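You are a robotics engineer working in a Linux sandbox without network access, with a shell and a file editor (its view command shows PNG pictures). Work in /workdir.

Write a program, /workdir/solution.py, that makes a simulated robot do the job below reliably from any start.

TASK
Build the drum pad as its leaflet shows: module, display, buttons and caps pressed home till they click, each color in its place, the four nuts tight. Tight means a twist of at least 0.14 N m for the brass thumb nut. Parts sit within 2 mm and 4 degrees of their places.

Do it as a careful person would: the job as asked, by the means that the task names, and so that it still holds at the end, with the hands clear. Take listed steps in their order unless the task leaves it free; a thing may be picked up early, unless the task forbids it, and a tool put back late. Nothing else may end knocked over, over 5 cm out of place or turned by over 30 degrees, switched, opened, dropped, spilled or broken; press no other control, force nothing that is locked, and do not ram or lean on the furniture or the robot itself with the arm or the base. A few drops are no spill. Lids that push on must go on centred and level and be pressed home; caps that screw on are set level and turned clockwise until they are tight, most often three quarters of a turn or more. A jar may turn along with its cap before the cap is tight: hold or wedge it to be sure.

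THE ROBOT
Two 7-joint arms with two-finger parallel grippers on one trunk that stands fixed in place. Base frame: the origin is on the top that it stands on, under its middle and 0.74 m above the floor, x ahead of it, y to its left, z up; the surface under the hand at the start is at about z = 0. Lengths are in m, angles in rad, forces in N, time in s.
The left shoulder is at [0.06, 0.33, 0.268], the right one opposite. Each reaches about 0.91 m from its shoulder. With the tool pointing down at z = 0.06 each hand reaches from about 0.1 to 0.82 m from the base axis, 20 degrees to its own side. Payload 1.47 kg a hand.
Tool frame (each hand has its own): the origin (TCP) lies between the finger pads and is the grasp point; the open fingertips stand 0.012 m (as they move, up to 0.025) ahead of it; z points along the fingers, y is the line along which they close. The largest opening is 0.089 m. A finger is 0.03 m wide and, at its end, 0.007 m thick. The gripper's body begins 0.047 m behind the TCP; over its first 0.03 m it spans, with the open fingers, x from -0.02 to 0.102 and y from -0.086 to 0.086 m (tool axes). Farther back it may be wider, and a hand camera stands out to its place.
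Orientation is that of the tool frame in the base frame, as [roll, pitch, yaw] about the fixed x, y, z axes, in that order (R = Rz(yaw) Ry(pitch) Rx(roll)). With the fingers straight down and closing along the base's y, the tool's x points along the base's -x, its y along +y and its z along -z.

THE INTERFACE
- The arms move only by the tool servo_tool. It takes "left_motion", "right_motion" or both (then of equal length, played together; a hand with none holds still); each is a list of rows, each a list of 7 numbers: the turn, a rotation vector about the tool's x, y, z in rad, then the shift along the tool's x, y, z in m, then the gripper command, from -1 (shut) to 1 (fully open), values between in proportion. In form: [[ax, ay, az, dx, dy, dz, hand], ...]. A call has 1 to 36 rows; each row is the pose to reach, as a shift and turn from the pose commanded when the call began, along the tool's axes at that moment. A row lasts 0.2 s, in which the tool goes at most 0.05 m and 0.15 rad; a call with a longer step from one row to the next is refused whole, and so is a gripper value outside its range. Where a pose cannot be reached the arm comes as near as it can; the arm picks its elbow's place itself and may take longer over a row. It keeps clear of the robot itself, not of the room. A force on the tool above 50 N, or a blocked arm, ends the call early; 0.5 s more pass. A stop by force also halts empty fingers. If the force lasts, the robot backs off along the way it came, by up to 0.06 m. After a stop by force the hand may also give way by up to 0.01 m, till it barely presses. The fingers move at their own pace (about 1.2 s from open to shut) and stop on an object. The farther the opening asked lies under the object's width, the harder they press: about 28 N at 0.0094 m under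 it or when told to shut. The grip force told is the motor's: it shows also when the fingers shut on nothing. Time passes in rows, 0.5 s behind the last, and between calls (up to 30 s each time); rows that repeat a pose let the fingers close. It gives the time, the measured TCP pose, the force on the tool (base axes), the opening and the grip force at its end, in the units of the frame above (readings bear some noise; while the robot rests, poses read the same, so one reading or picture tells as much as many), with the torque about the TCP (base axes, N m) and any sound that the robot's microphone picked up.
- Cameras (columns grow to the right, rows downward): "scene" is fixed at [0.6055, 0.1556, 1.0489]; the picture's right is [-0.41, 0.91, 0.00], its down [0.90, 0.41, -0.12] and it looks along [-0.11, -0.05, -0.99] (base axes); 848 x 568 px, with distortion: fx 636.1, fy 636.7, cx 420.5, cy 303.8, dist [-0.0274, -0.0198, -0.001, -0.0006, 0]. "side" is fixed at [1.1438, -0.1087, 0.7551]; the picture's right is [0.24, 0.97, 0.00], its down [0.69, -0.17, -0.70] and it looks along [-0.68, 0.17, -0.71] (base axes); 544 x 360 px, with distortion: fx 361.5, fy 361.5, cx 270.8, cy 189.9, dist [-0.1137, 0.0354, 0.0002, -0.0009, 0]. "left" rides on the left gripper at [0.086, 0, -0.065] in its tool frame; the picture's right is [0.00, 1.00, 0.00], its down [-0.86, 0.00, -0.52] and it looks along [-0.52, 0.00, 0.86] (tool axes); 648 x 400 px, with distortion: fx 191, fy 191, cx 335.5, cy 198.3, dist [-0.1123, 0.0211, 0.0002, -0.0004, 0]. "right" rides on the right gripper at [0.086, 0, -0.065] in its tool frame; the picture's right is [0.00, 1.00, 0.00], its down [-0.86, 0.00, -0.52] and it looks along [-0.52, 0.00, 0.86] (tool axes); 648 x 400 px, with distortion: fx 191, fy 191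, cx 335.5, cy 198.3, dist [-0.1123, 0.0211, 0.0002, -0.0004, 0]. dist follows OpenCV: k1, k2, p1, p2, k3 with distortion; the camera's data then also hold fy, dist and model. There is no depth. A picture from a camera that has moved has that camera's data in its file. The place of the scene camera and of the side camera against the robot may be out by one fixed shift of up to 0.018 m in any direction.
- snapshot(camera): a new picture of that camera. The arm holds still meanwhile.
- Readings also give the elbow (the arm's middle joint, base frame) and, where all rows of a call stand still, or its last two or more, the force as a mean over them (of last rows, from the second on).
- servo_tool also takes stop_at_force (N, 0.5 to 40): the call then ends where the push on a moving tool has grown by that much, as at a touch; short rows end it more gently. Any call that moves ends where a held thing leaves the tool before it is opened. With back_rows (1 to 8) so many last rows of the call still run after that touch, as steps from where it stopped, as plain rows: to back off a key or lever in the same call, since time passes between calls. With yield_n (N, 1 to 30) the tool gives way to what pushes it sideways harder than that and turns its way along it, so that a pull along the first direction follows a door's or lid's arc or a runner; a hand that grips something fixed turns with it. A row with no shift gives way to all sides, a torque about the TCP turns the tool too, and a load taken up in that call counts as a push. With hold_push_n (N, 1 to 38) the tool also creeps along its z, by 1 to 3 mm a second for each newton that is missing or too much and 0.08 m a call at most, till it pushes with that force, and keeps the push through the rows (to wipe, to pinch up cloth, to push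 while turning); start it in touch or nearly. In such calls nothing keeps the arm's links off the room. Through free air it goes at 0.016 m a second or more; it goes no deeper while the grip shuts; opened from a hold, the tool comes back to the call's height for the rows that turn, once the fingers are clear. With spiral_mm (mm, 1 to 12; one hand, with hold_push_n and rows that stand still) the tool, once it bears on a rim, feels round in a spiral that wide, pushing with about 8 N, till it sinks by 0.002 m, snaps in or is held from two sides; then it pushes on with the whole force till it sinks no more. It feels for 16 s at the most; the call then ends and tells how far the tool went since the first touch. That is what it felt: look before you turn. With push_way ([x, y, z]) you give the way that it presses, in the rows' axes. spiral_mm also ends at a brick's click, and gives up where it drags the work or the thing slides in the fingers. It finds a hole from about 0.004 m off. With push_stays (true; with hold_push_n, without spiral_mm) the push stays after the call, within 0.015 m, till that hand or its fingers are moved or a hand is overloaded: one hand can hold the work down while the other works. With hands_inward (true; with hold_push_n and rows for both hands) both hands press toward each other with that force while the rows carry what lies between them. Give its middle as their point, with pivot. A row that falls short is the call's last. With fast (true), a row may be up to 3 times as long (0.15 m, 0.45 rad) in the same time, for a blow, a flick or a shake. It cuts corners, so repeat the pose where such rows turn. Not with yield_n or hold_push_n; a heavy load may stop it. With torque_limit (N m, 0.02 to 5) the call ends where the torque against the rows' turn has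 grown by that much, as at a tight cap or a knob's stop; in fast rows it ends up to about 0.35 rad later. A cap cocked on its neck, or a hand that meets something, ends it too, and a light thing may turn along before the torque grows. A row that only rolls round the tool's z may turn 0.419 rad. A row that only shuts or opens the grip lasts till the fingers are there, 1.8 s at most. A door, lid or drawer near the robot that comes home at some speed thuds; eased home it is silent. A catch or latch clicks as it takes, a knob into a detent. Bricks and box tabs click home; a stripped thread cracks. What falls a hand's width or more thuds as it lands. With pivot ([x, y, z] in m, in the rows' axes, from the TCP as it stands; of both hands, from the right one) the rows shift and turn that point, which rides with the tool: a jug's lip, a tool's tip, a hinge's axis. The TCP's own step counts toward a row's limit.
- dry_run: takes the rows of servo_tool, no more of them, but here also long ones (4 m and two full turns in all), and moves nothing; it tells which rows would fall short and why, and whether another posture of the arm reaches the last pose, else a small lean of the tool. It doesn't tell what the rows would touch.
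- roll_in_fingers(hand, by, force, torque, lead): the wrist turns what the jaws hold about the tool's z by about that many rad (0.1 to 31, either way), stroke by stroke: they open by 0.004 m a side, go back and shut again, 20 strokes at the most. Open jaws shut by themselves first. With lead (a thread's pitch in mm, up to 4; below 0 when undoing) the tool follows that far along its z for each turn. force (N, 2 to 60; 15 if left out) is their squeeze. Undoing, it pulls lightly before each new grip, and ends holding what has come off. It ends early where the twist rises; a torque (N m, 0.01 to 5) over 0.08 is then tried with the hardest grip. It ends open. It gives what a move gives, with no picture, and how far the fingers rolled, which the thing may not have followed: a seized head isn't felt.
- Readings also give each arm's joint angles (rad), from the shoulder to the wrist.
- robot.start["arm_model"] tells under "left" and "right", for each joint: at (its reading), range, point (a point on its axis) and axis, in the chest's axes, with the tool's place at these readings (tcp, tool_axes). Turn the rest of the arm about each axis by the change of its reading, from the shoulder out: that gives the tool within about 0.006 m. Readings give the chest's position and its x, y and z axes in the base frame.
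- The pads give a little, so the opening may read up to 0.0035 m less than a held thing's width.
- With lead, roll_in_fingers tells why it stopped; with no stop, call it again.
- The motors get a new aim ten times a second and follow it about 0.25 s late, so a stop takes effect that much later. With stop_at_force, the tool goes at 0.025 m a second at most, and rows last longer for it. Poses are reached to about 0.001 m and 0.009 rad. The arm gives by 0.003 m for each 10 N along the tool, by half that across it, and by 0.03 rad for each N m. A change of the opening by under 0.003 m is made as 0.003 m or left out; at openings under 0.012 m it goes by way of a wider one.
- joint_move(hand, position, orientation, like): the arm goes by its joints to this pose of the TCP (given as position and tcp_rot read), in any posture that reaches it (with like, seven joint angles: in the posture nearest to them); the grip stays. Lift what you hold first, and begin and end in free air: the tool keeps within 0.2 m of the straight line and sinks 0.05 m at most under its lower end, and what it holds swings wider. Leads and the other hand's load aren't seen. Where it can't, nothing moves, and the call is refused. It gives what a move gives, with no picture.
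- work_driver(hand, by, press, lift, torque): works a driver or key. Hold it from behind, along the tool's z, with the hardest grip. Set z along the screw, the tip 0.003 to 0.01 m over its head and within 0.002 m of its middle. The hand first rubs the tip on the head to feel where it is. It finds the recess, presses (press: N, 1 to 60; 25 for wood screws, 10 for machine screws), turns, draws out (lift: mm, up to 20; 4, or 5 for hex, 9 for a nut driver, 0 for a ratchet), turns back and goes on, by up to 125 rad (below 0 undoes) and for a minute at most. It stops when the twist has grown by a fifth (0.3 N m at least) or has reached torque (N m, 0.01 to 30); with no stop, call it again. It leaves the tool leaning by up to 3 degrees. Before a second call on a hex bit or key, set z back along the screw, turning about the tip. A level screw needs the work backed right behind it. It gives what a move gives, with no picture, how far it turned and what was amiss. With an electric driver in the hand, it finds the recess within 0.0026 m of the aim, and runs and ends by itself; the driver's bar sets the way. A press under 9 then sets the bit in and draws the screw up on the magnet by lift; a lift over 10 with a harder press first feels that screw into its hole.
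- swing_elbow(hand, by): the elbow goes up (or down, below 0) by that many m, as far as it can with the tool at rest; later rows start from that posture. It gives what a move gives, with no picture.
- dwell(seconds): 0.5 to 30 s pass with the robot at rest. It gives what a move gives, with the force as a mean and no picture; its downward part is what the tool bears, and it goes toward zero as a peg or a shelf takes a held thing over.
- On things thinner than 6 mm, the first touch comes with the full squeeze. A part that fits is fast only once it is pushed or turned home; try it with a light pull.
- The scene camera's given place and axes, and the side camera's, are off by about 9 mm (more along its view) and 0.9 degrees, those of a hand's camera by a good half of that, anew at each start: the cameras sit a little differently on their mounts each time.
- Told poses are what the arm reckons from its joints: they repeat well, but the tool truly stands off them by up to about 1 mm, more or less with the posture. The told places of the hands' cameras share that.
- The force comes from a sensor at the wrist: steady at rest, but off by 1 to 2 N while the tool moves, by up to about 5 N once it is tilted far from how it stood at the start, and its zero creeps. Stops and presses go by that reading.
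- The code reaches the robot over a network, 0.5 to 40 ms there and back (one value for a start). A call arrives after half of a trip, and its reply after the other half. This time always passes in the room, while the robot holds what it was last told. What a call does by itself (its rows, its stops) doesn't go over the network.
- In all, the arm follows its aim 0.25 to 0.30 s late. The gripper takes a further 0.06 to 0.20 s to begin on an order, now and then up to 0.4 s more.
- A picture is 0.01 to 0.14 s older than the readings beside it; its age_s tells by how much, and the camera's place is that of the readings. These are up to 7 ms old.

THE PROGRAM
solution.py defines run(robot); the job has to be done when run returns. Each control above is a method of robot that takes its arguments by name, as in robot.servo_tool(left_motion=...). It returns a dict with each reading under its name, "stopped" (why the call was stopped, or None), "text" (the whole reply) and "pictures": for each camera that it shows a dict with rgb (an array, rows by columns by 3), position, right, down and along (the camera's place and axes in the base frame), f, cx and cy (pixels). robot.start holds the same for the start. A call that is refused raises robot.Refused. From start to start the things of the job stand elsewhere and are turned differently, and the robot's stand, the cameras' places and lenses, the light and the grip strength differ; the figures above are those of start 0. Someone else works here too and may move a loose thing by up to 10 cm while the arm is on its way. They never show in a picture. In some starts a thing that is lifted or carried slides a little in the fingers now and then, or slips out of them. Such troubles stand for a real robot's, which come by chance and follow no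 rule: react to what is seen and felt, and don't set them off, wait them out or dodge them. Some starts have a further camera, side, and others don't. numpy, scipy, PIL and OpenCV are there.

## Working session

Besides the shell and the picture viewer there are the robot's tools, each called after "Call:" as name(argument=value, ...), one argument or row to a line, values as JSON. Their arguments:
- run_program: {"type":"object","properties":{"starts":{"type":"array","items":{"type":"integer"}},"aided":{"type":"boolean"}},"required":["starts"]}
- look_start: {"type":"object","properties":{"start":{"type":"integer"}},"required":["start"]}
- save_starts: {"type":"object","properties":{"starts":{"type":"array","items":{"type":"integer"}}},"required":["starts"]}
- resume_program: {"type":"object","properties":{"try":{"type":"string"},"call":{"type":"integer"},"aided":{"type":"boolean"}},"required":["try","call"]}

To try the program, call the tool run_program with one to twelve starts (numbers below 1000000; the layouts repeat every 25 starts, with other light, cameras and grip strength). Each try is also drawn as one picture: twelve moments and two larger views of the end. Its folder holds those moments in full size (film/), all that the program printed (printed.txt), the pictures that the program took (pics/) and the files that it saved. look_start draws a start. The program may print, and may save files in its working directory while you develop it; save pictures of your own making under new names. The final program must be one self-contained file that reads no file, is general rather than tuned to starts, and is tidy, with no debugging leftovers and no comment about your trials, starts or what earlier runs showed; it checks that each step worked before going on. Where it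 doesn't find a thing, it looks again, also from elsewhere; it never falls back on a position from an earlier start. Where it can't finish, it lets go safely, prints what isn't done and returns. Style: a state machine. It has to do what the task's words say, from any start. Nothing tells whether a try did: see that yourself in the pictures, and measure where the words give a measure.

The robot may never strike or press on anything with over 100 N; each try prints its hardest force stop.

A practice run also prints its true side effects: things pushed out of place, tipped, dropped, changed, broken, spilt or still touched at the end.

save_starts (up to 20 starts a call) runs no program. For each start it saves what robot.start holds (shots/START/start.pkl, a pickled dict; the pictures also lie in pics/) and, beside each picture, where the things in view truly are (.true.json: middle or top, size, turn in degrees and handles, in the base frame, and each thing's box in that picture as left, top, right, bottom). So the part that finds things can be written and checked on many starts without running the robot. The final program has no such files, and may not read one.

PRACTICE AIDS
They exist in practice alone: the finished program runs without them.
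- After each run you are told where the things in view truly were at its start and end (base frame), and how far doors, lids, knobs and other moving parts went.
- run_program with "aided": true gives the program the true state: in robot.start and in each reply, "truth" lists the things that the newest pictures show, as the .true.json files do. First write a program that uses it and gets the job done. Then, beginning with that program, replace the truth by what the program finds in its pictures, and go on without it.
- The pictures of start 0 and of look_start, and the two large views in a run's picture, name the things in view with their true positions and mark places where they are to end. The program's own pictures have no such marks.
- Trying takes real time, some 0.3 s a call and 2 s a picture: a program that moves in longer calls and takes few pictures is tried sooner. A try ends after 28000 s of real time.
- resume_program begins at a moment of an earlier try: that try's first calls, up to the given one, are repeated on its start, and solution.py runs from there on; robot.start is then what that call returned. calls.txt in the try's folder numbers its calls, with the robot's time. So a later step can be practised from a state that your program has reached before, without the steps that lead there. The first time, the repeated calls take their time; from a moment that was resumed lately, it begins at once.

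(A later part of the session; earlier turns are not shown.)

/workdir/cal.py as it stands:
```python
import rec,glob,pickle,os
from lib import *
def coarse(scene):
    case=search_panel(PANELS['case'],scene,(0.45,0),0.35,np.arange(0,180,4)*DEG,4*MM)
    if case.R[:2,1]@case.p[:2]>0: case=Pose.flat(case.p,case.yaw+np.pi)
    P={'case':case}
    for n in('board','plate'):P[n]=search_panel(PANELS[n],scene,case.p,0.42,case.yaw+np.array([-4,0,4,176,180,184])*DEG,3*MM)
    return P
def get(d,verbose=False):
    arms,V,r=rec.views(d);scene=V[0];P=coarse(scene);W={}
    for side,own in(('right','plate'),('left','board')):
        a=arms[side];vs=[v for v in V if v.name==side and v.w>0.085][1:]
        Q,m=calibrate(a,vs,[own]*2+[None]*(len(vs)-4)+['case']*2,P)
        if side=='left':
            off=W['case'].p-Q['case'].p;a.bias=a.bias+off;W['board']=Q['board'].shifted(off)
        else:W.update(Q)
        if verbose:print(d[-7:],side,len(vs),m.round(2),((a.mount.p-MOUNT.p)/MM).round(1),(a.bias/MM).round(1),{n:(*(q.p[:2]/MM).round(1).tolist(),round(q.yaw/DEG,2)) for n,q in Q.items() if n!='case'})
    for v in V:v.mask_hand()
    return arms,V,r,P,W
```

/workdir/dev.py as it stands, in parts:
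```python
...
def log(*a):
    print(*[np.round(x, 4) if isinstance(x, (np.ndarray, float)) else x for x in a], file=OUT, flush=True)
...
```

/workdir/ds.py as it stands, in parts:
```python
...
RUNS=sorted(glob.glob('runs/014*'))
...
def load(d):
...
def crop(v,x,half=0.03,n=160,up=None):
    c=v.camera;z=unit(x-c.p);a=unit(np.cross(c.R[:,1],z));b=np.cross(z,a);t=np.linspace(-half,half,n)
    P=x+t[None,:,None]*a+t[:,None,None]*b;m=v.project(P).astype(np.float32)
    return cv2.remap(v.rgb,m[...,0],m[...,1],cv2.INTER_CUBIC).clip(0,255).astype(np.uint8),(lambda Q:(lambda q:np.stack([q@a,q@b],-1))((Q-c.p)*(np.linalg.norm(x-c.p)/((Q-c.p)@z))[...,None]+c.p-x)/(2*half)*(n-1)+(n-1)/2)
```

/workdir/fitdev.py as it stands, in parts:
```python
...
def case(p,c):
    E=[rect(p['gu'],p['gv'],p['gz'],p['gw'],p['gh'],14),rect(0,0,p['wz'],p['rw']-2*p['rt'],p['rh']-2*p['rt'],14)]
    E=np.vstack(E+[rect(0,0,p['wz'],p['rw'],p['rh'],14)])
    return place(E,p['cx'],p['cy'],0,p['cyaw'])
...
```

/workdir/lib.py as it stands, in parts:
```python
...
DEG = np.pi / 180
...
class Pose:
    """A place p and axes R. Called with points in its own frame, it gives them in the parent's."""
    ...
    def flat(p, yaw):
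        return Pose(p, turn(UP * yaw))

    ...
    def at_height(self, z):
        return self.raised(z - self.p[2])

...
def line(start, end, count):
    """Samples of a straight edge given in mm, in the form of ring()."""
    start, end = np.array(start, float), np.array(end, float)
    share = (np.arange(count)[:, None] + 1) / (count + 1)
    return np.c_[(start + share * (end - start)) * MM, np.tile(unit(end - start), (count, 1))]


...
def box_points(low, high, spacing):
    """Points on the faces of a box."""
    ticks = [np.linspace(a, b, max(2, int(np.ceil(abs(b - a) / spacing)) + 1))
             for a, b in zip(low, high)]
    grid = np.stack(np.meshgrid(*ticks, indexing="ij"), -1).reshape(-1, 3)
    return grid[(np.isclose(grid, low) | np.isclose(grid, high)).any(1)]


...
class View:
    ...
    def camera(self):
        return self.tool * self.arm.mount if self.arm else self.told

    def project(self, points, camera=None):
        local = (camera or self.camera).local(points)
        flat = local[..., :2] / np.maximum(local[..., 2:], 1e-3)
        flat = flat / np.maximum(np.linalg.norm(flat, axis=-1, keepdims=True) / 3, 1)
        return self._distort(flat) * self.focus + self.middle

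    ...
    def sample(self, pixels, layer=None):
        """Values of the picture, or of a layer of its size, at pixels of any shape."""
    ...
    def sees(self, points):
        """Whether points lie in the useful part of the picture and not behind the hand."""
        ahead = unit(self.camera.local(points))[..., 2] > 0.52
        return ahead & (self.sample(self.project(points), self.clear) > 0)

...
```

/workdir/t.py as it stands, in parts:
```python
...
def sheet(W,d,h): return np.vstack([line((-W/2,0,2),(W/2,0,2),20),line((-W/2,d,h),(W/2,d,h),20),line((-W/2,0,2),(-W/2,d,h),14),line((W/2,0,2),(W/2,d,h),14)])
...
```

View /workdir/v/a.png

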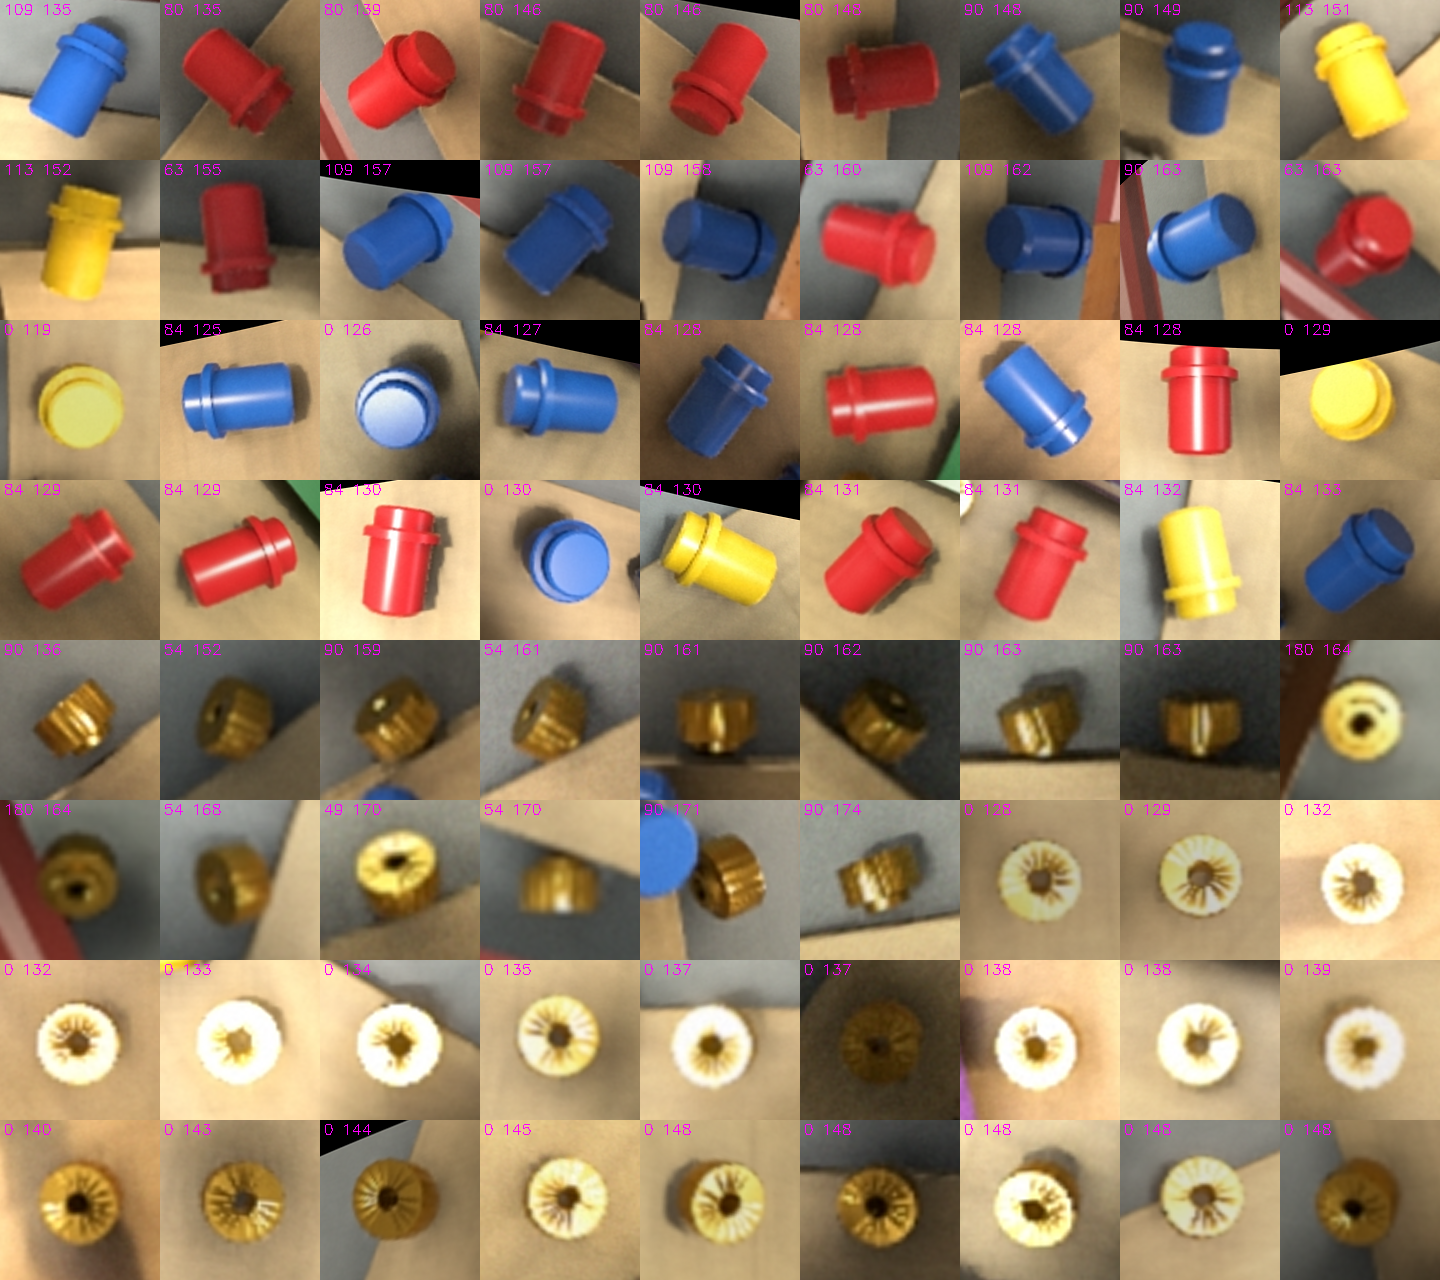

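View /workdir/v/b.png

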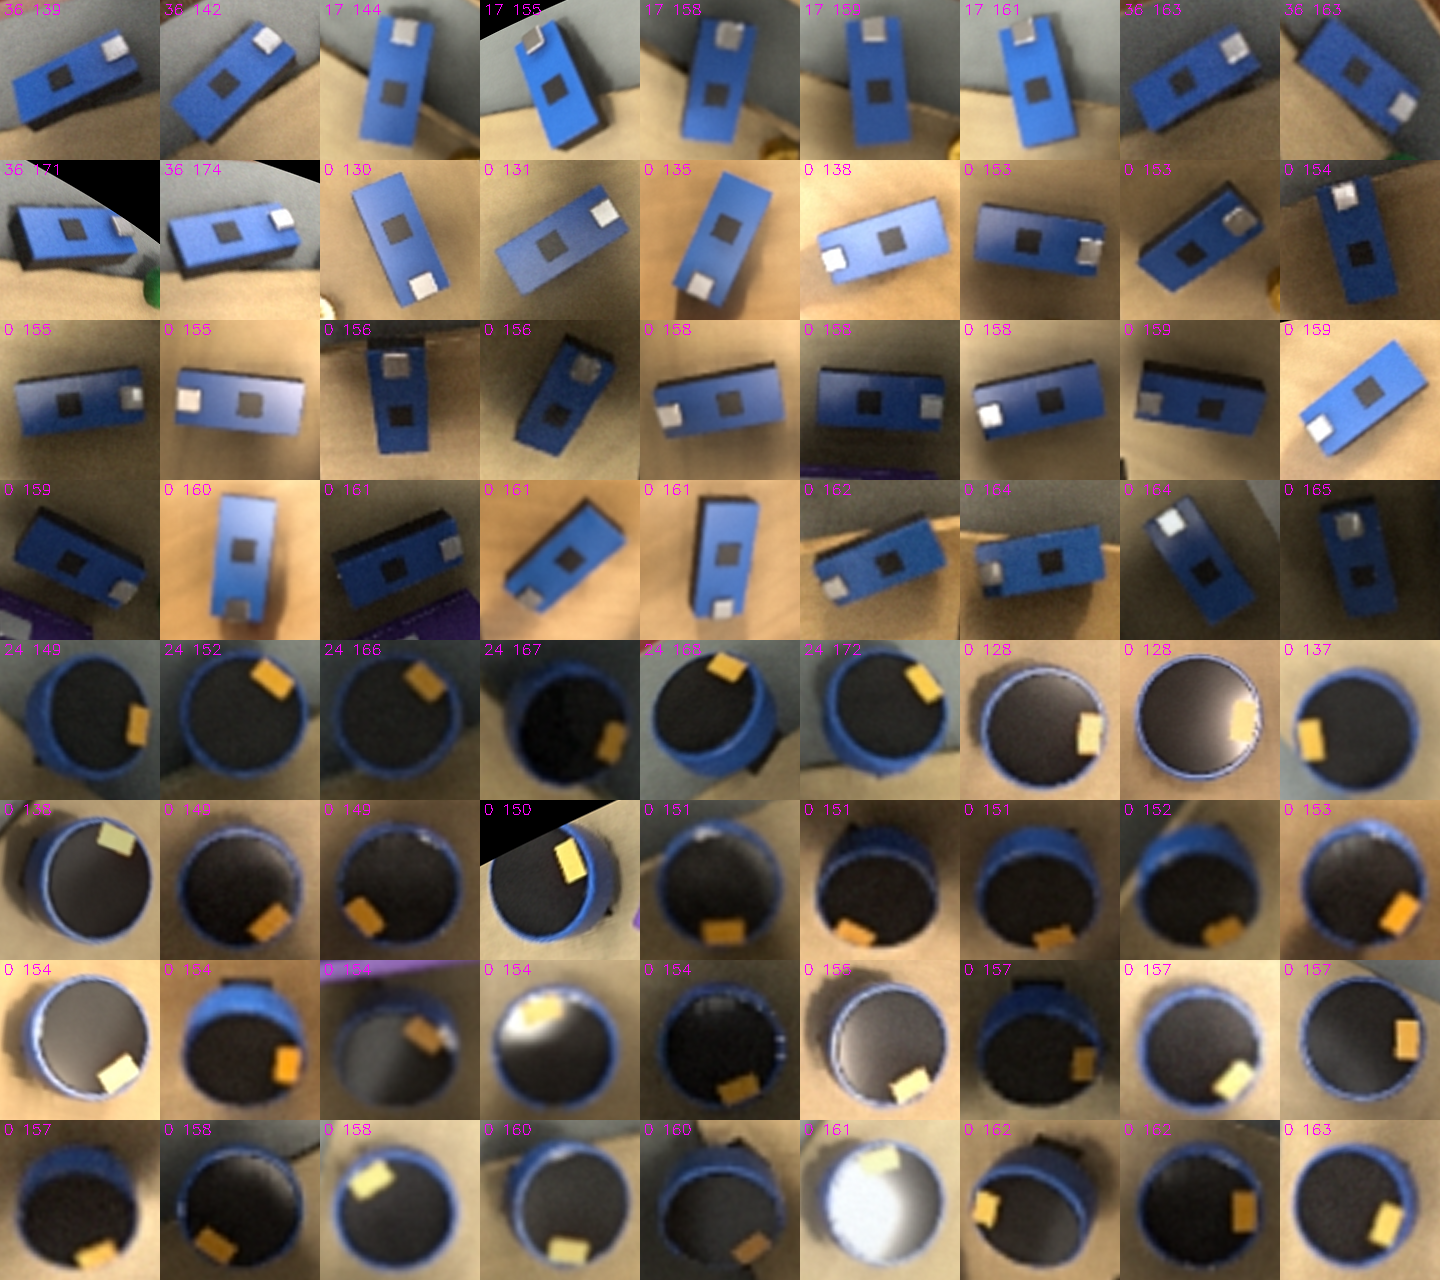

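```bash
cd /workdir; cat > t4.py <<'E'
from ds import *
import collections
S=900;im=np.full((S,2*S,3),128,np.uint8);M=[]
def put(rgb,ref,col,rad=2,off=0):
    l=np.log((rgb+6)/(ref+6));a=l[0]-l[1];b=l[2]-l[1]
    cv2.circle(im,(int(S/2+a*220)+off,int(S/2-b*220)),rad,col,-1)
    cv2.circle(im,(int(S*1.5+l.mean()*220),int(S/2-b*220)),rad,col,-1)
for d in RUNS:
    arms,V,W,T=load(d);case=W['case']
    U,Vv=np.meshgrid(np.arange(-.38,.38,.005),np.arange(-.17,-.09,.005));mat=case(np.c_[U.ravel(),Vv.ravel(),0*U.ravel()-0.04])
    U,Vv=np.meshgrid(np.arange(-.38,.38,.005),np.arange(-.22,-.19,.005));tab=case(np.c_[U.ravel(),Vv.ravel(),0*U.ravel()-0.049])
    refs=[]
    for v in [V[0]]+V[3:]:
        ok=v.sees(mat)
        if ok.sum()<200:continue
        px=v.sample(v.project(mat[ok]));ref=np.median(px,0);refs.append((v.name,ref))
        for p in px[np.random.choice(len(px),6)]:put(p,ref,(200,160,110),1)
        ok=v.sees(tab)
        if ok.sum()>20:
            px=v.sample(v.project(tab[ok]))
            for p in px[np.random.choice(len(px),4)]:put(p,ref,(0,255,255),1)
        for t in T:
            x=np.array(t['centre']);k=t['name'].split()[-1]
            if not v.sees(x[None])[0] or (v.arm and np.linalg.norm(v.camera.p-x)>0.26):continue
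            p=np.median(v.sample(v.project(x+box_points((-.005,)*3,(.005,)*3,.003))),0)
            put(p,ref,{'button':tuple(int(c) for c in p*255/p.max()),'nut':(90,50,0),'module':(0,0,90),'display':(0,0,0)}[k])
    print(d[-7:],[(n,np.median([r for m,r in refs if m==n],0).round().tolist()) for n in('scene','left','right')])
for k in range(-4,5):
    for o in(0,S):cv2.line(im,(o+int(S/2+k*110),0),(o+int(S/2+k*110),S),(100,100,100));cv2.line(im,(o,int(S/2+k*110)),(o+S,int(S/2+k*110)),(100,100,100))
vis.sheet([im],1,'v/a.png')
E
time python3 t4.py
```

```text
start25 [('scene', [245.0, 206.0, 145.0]), ('left', [246.0, 197.0, 134.0]), ('right', [205.0, 175.0, 122.0])]
start27 [('scene', [229.0, 195.0, 138.0]), ('left', [195.0, 168.0, 121.0]), ('right', [197.0, 171.0, 120.0])]
start29 [('scene', [220.0, 185.0, 138.0]), ('left', [203.0, 161.0, 115.0]), ('right', [191.0, 158.0, 114.0])]
start30 [('scene', [239.0, 199.0, 148.0]), ('left', [210.0, 169.0, 119.0]), ('right', [234.0, 201.0, 144.0])]
start31 [('scene', [233.0, 194.0, 147.0]), ('left', [217.0, 169.0, 119.0]), ('right', [224.0, 181.0, 129.0])]
start34 [('scene', [214.0, 180.0, 138.0]), ('left', [228.0, 189.0, 151.0]), ('right', [215.0, 177.0, 130.0])]
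start35 [('scene', [202.0, 193.0, 148.0]), ('left', [214.0, 179.0, 130.0]), ('right', [208.0, 178.0, 131.0])]
start36 [('scene', [220.0, 191.0, 144.0]), ('left', [178.0, 151.0, 111.0]), ('right', [212.0, 183.0, 141.0])]
start37 [('scene', [235.0, 202.0, 150.0]), ('left', [203.0, 177.0, 136.0]), ('right', [224.0, 186.0, 136.0])]
start38 [('scene', [201.0, 186.0, 147.0]), ('left', [223.0, 188.0, 144.0]), ('right', [202.0, 180.0, 137.0])]
start47 [('scene', [185.0, 157.0, 113.0]), ('left', [203.0, 170.0, 122.0]), ('right', [199.0, 171.0, 122.0])]
start48 [('scene', [199.0, 170.0, 124.0]), ('left', [173.0, 147.0, 101.0]), ('right', [178.0, 140.0, 88.0])]
real	0m3.199s
user	0m3.017s
sys	0m0.311s
```

View /workdir/v/a.png

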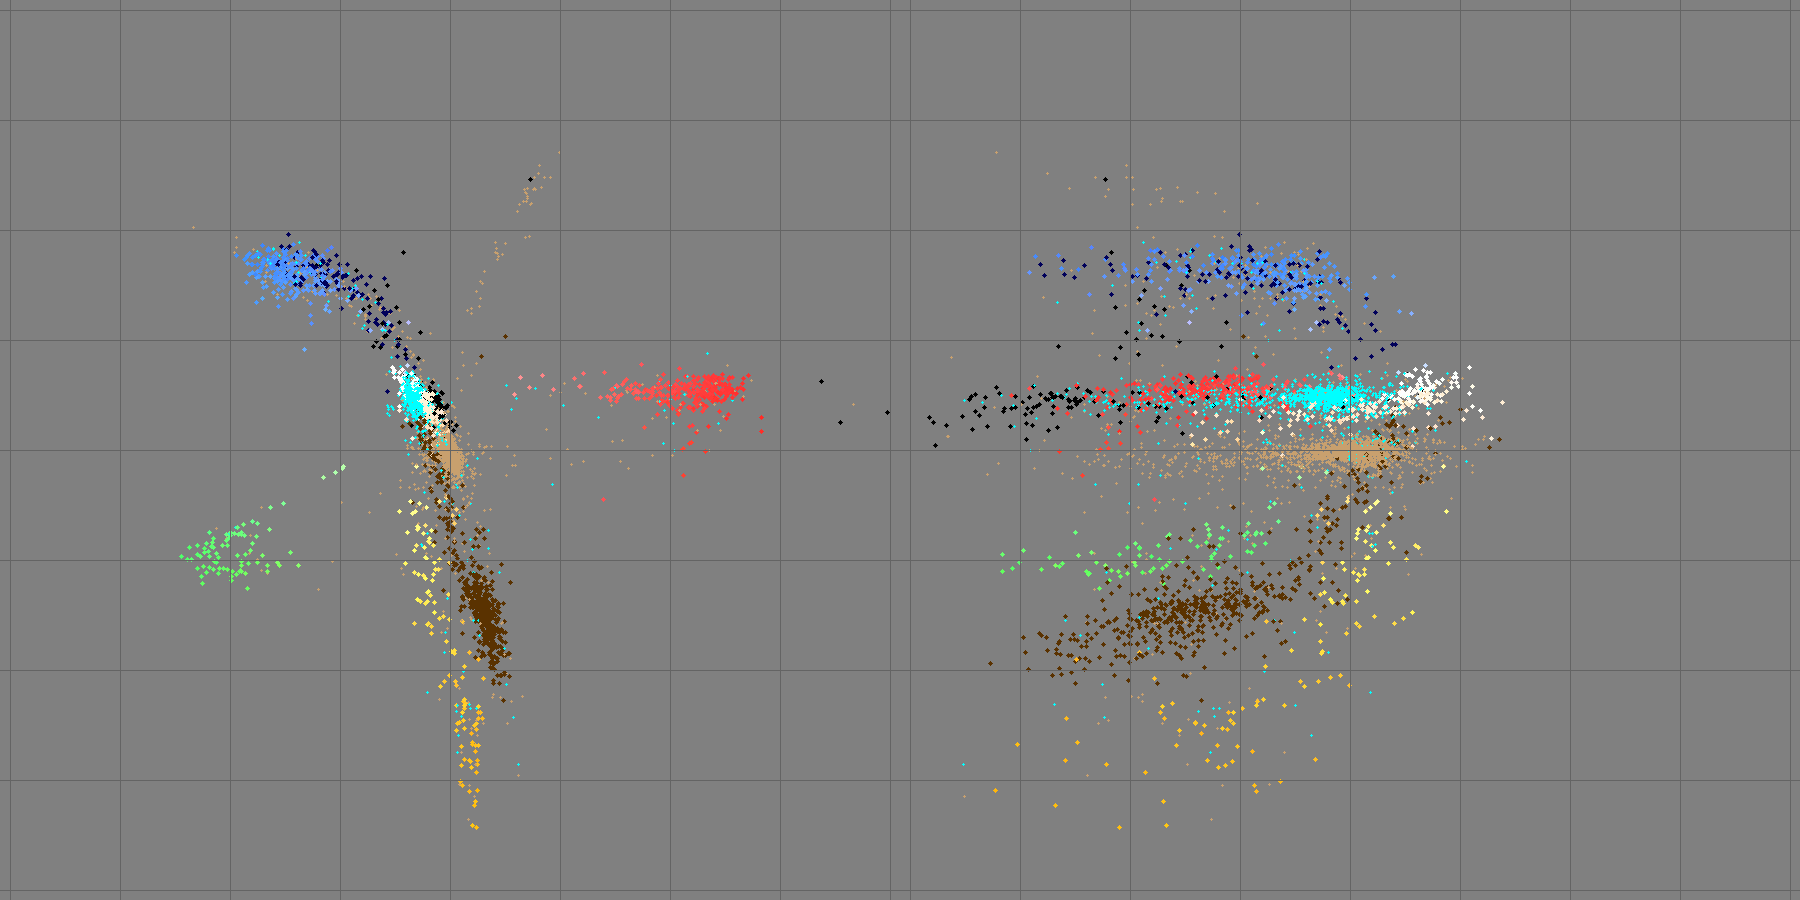

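```bash
cd /workdir
cat > t4.py <<'E'
# mean rectified pictures of module, display; mat extents; risers
from ds import *
from scipy.spatial.transform import Rotation as Ro
acc={}
ims=[]
for d in RUNS:
    arms,V,W,T=load(d);case=W['case']
    g=np.stack(np.meshgrid(np.arange(-.6,.6,.002),np.arange(.35,-.32,-.002),[-0.04]),-1)[:,:,0];P=case(g);v=V[0]
    im=v.sample(v.project(P)).astype(np.uint8)
    for u in(-.4,0,.4):cv2.line(im,(int((u+.6)/.002),0),(int((u+.6)/.002),400),(255,0,255))
    for w in(-.18,.1):cv2.line(im,(0,int((.35-w)/.002)),(600,int((.35-w)/.002)),(255,0,255))
    ims.append(im)
vis.sheet(ims,3,'v/a.png')
E
time python3 t4.py
```

```text
real	0m3.550s
user	0m3.114s
sys	0m0.437s
```

View /workdir/v/a.png

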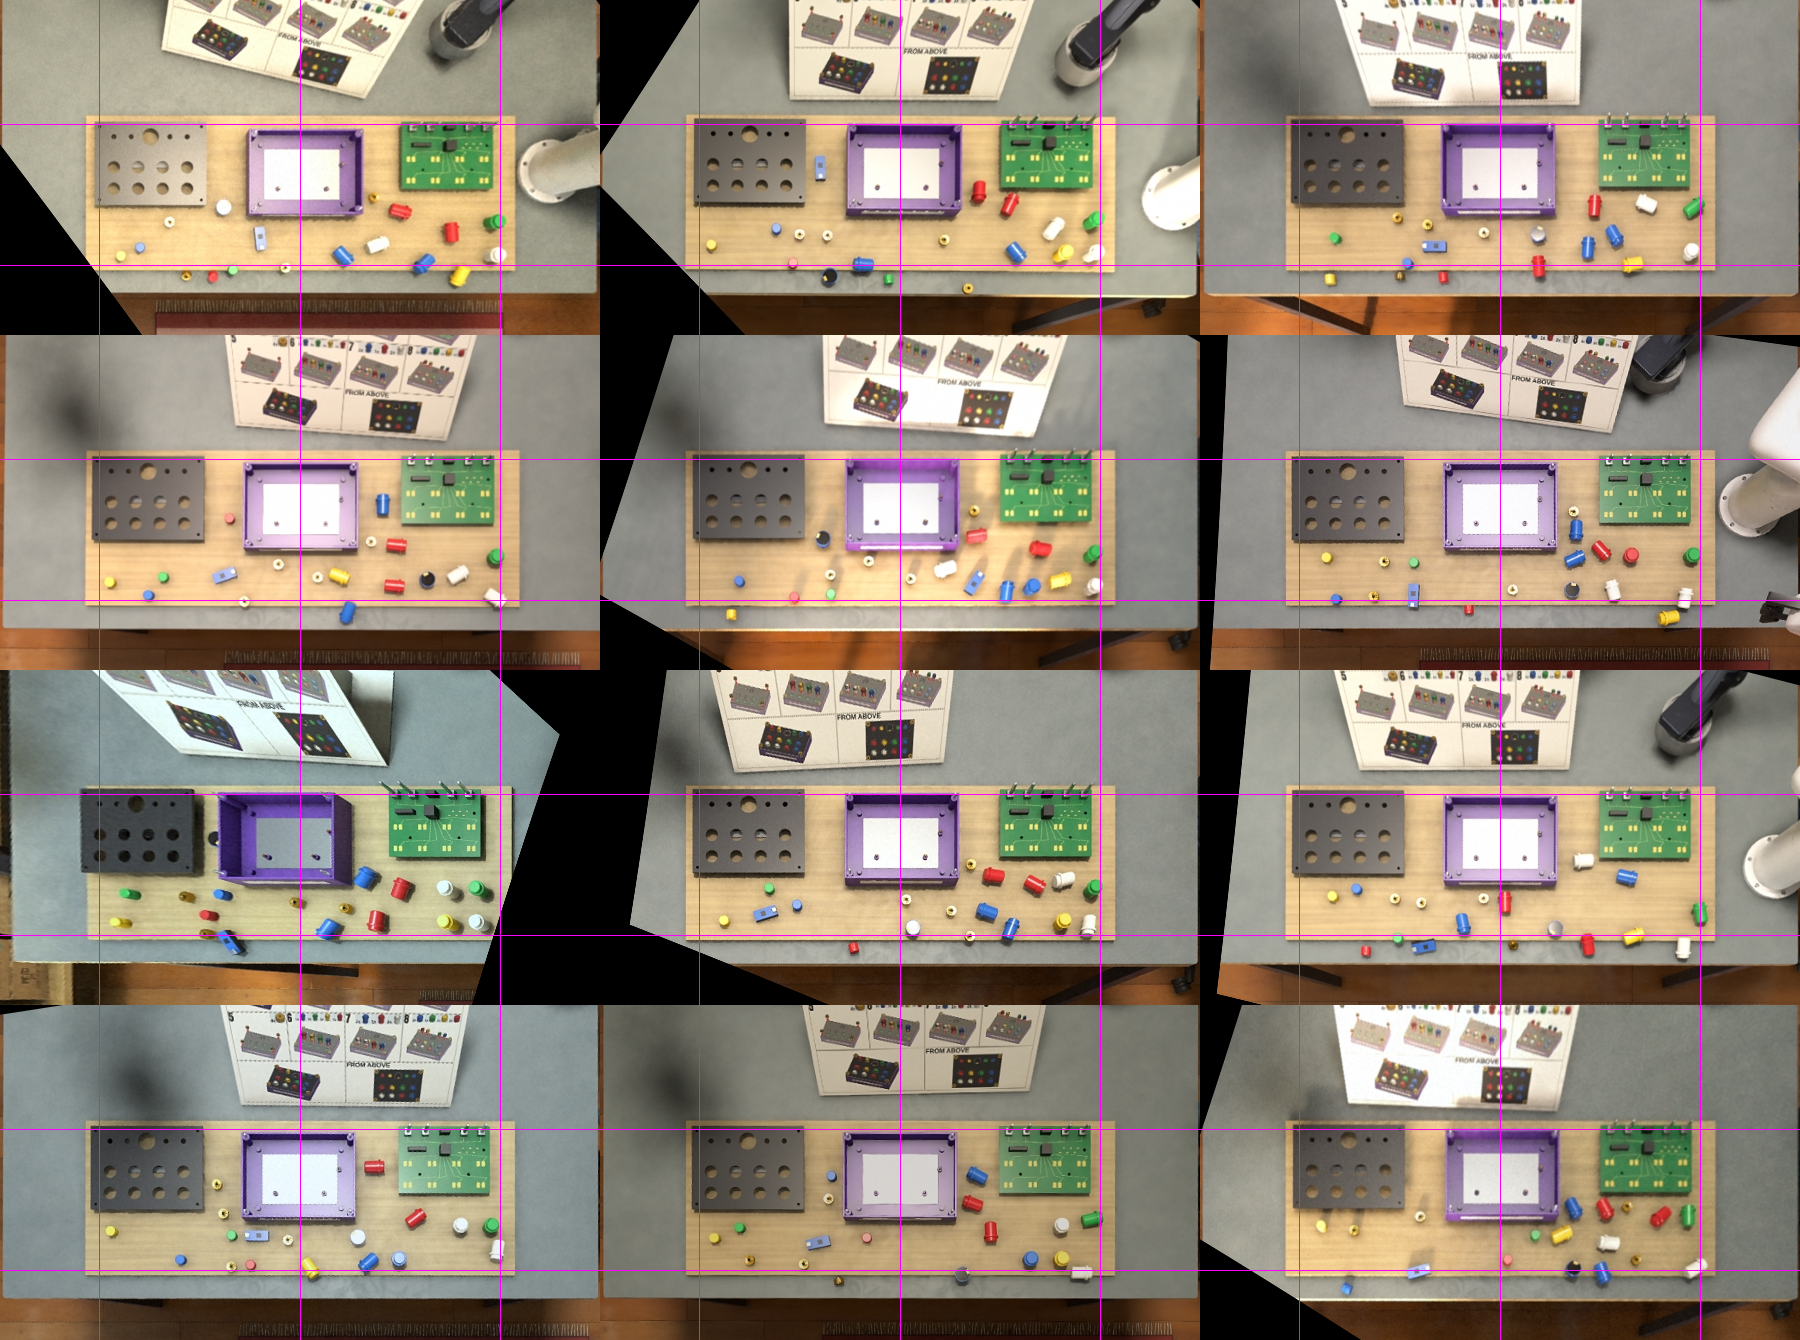

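```bash
cd /workdir
cat > t4.py <<'E'
from ds import *
ims=[]
for kind,z in(('module',0.0205),('display',0.0285)):
  for zz in(z-0.002,z,z+0.002):
    acc=[]
    for d in RUNS:
        arms,V,W,T=load(d)
        for t in T:
            if kind in t['name'] and t['tilt']==0:
                x=np.array(t['centre']);P=Pose.flat(x,t['yaw']*DEG).at_height(zz+t['foot_top_z'][0]-0.009)
                g=np.stack(np.meshgrid(np.arange(-.03,.03,.0001),np.arange(.02,-.02,-.0001),[0]),-1)[:,:,0]
                for v in V[3:]:
                    if np.linalg.norm(v.camera.p-x)<0.22 and v.sees(P(g[::50,::50])).all():
                        i=v.sample(v.project(P(g)));acc.append(i/i.mean())
    im=(np.median(acc,0)*110).clip(0,255).astype(np.uint8)
    for k in range(0,600,50):im[:8,k]=255;im[198:203,k]=255
    for k in range(0,400,50):im[k,:8]=255;im[k,298:303]=255
    ims.append(im)
vis.sheet(ims,3,'v/a.png')
E
time python3 t4.py
```

```text
real	0m15.830s
user	0m14.874s
sys	0m1.438s
```

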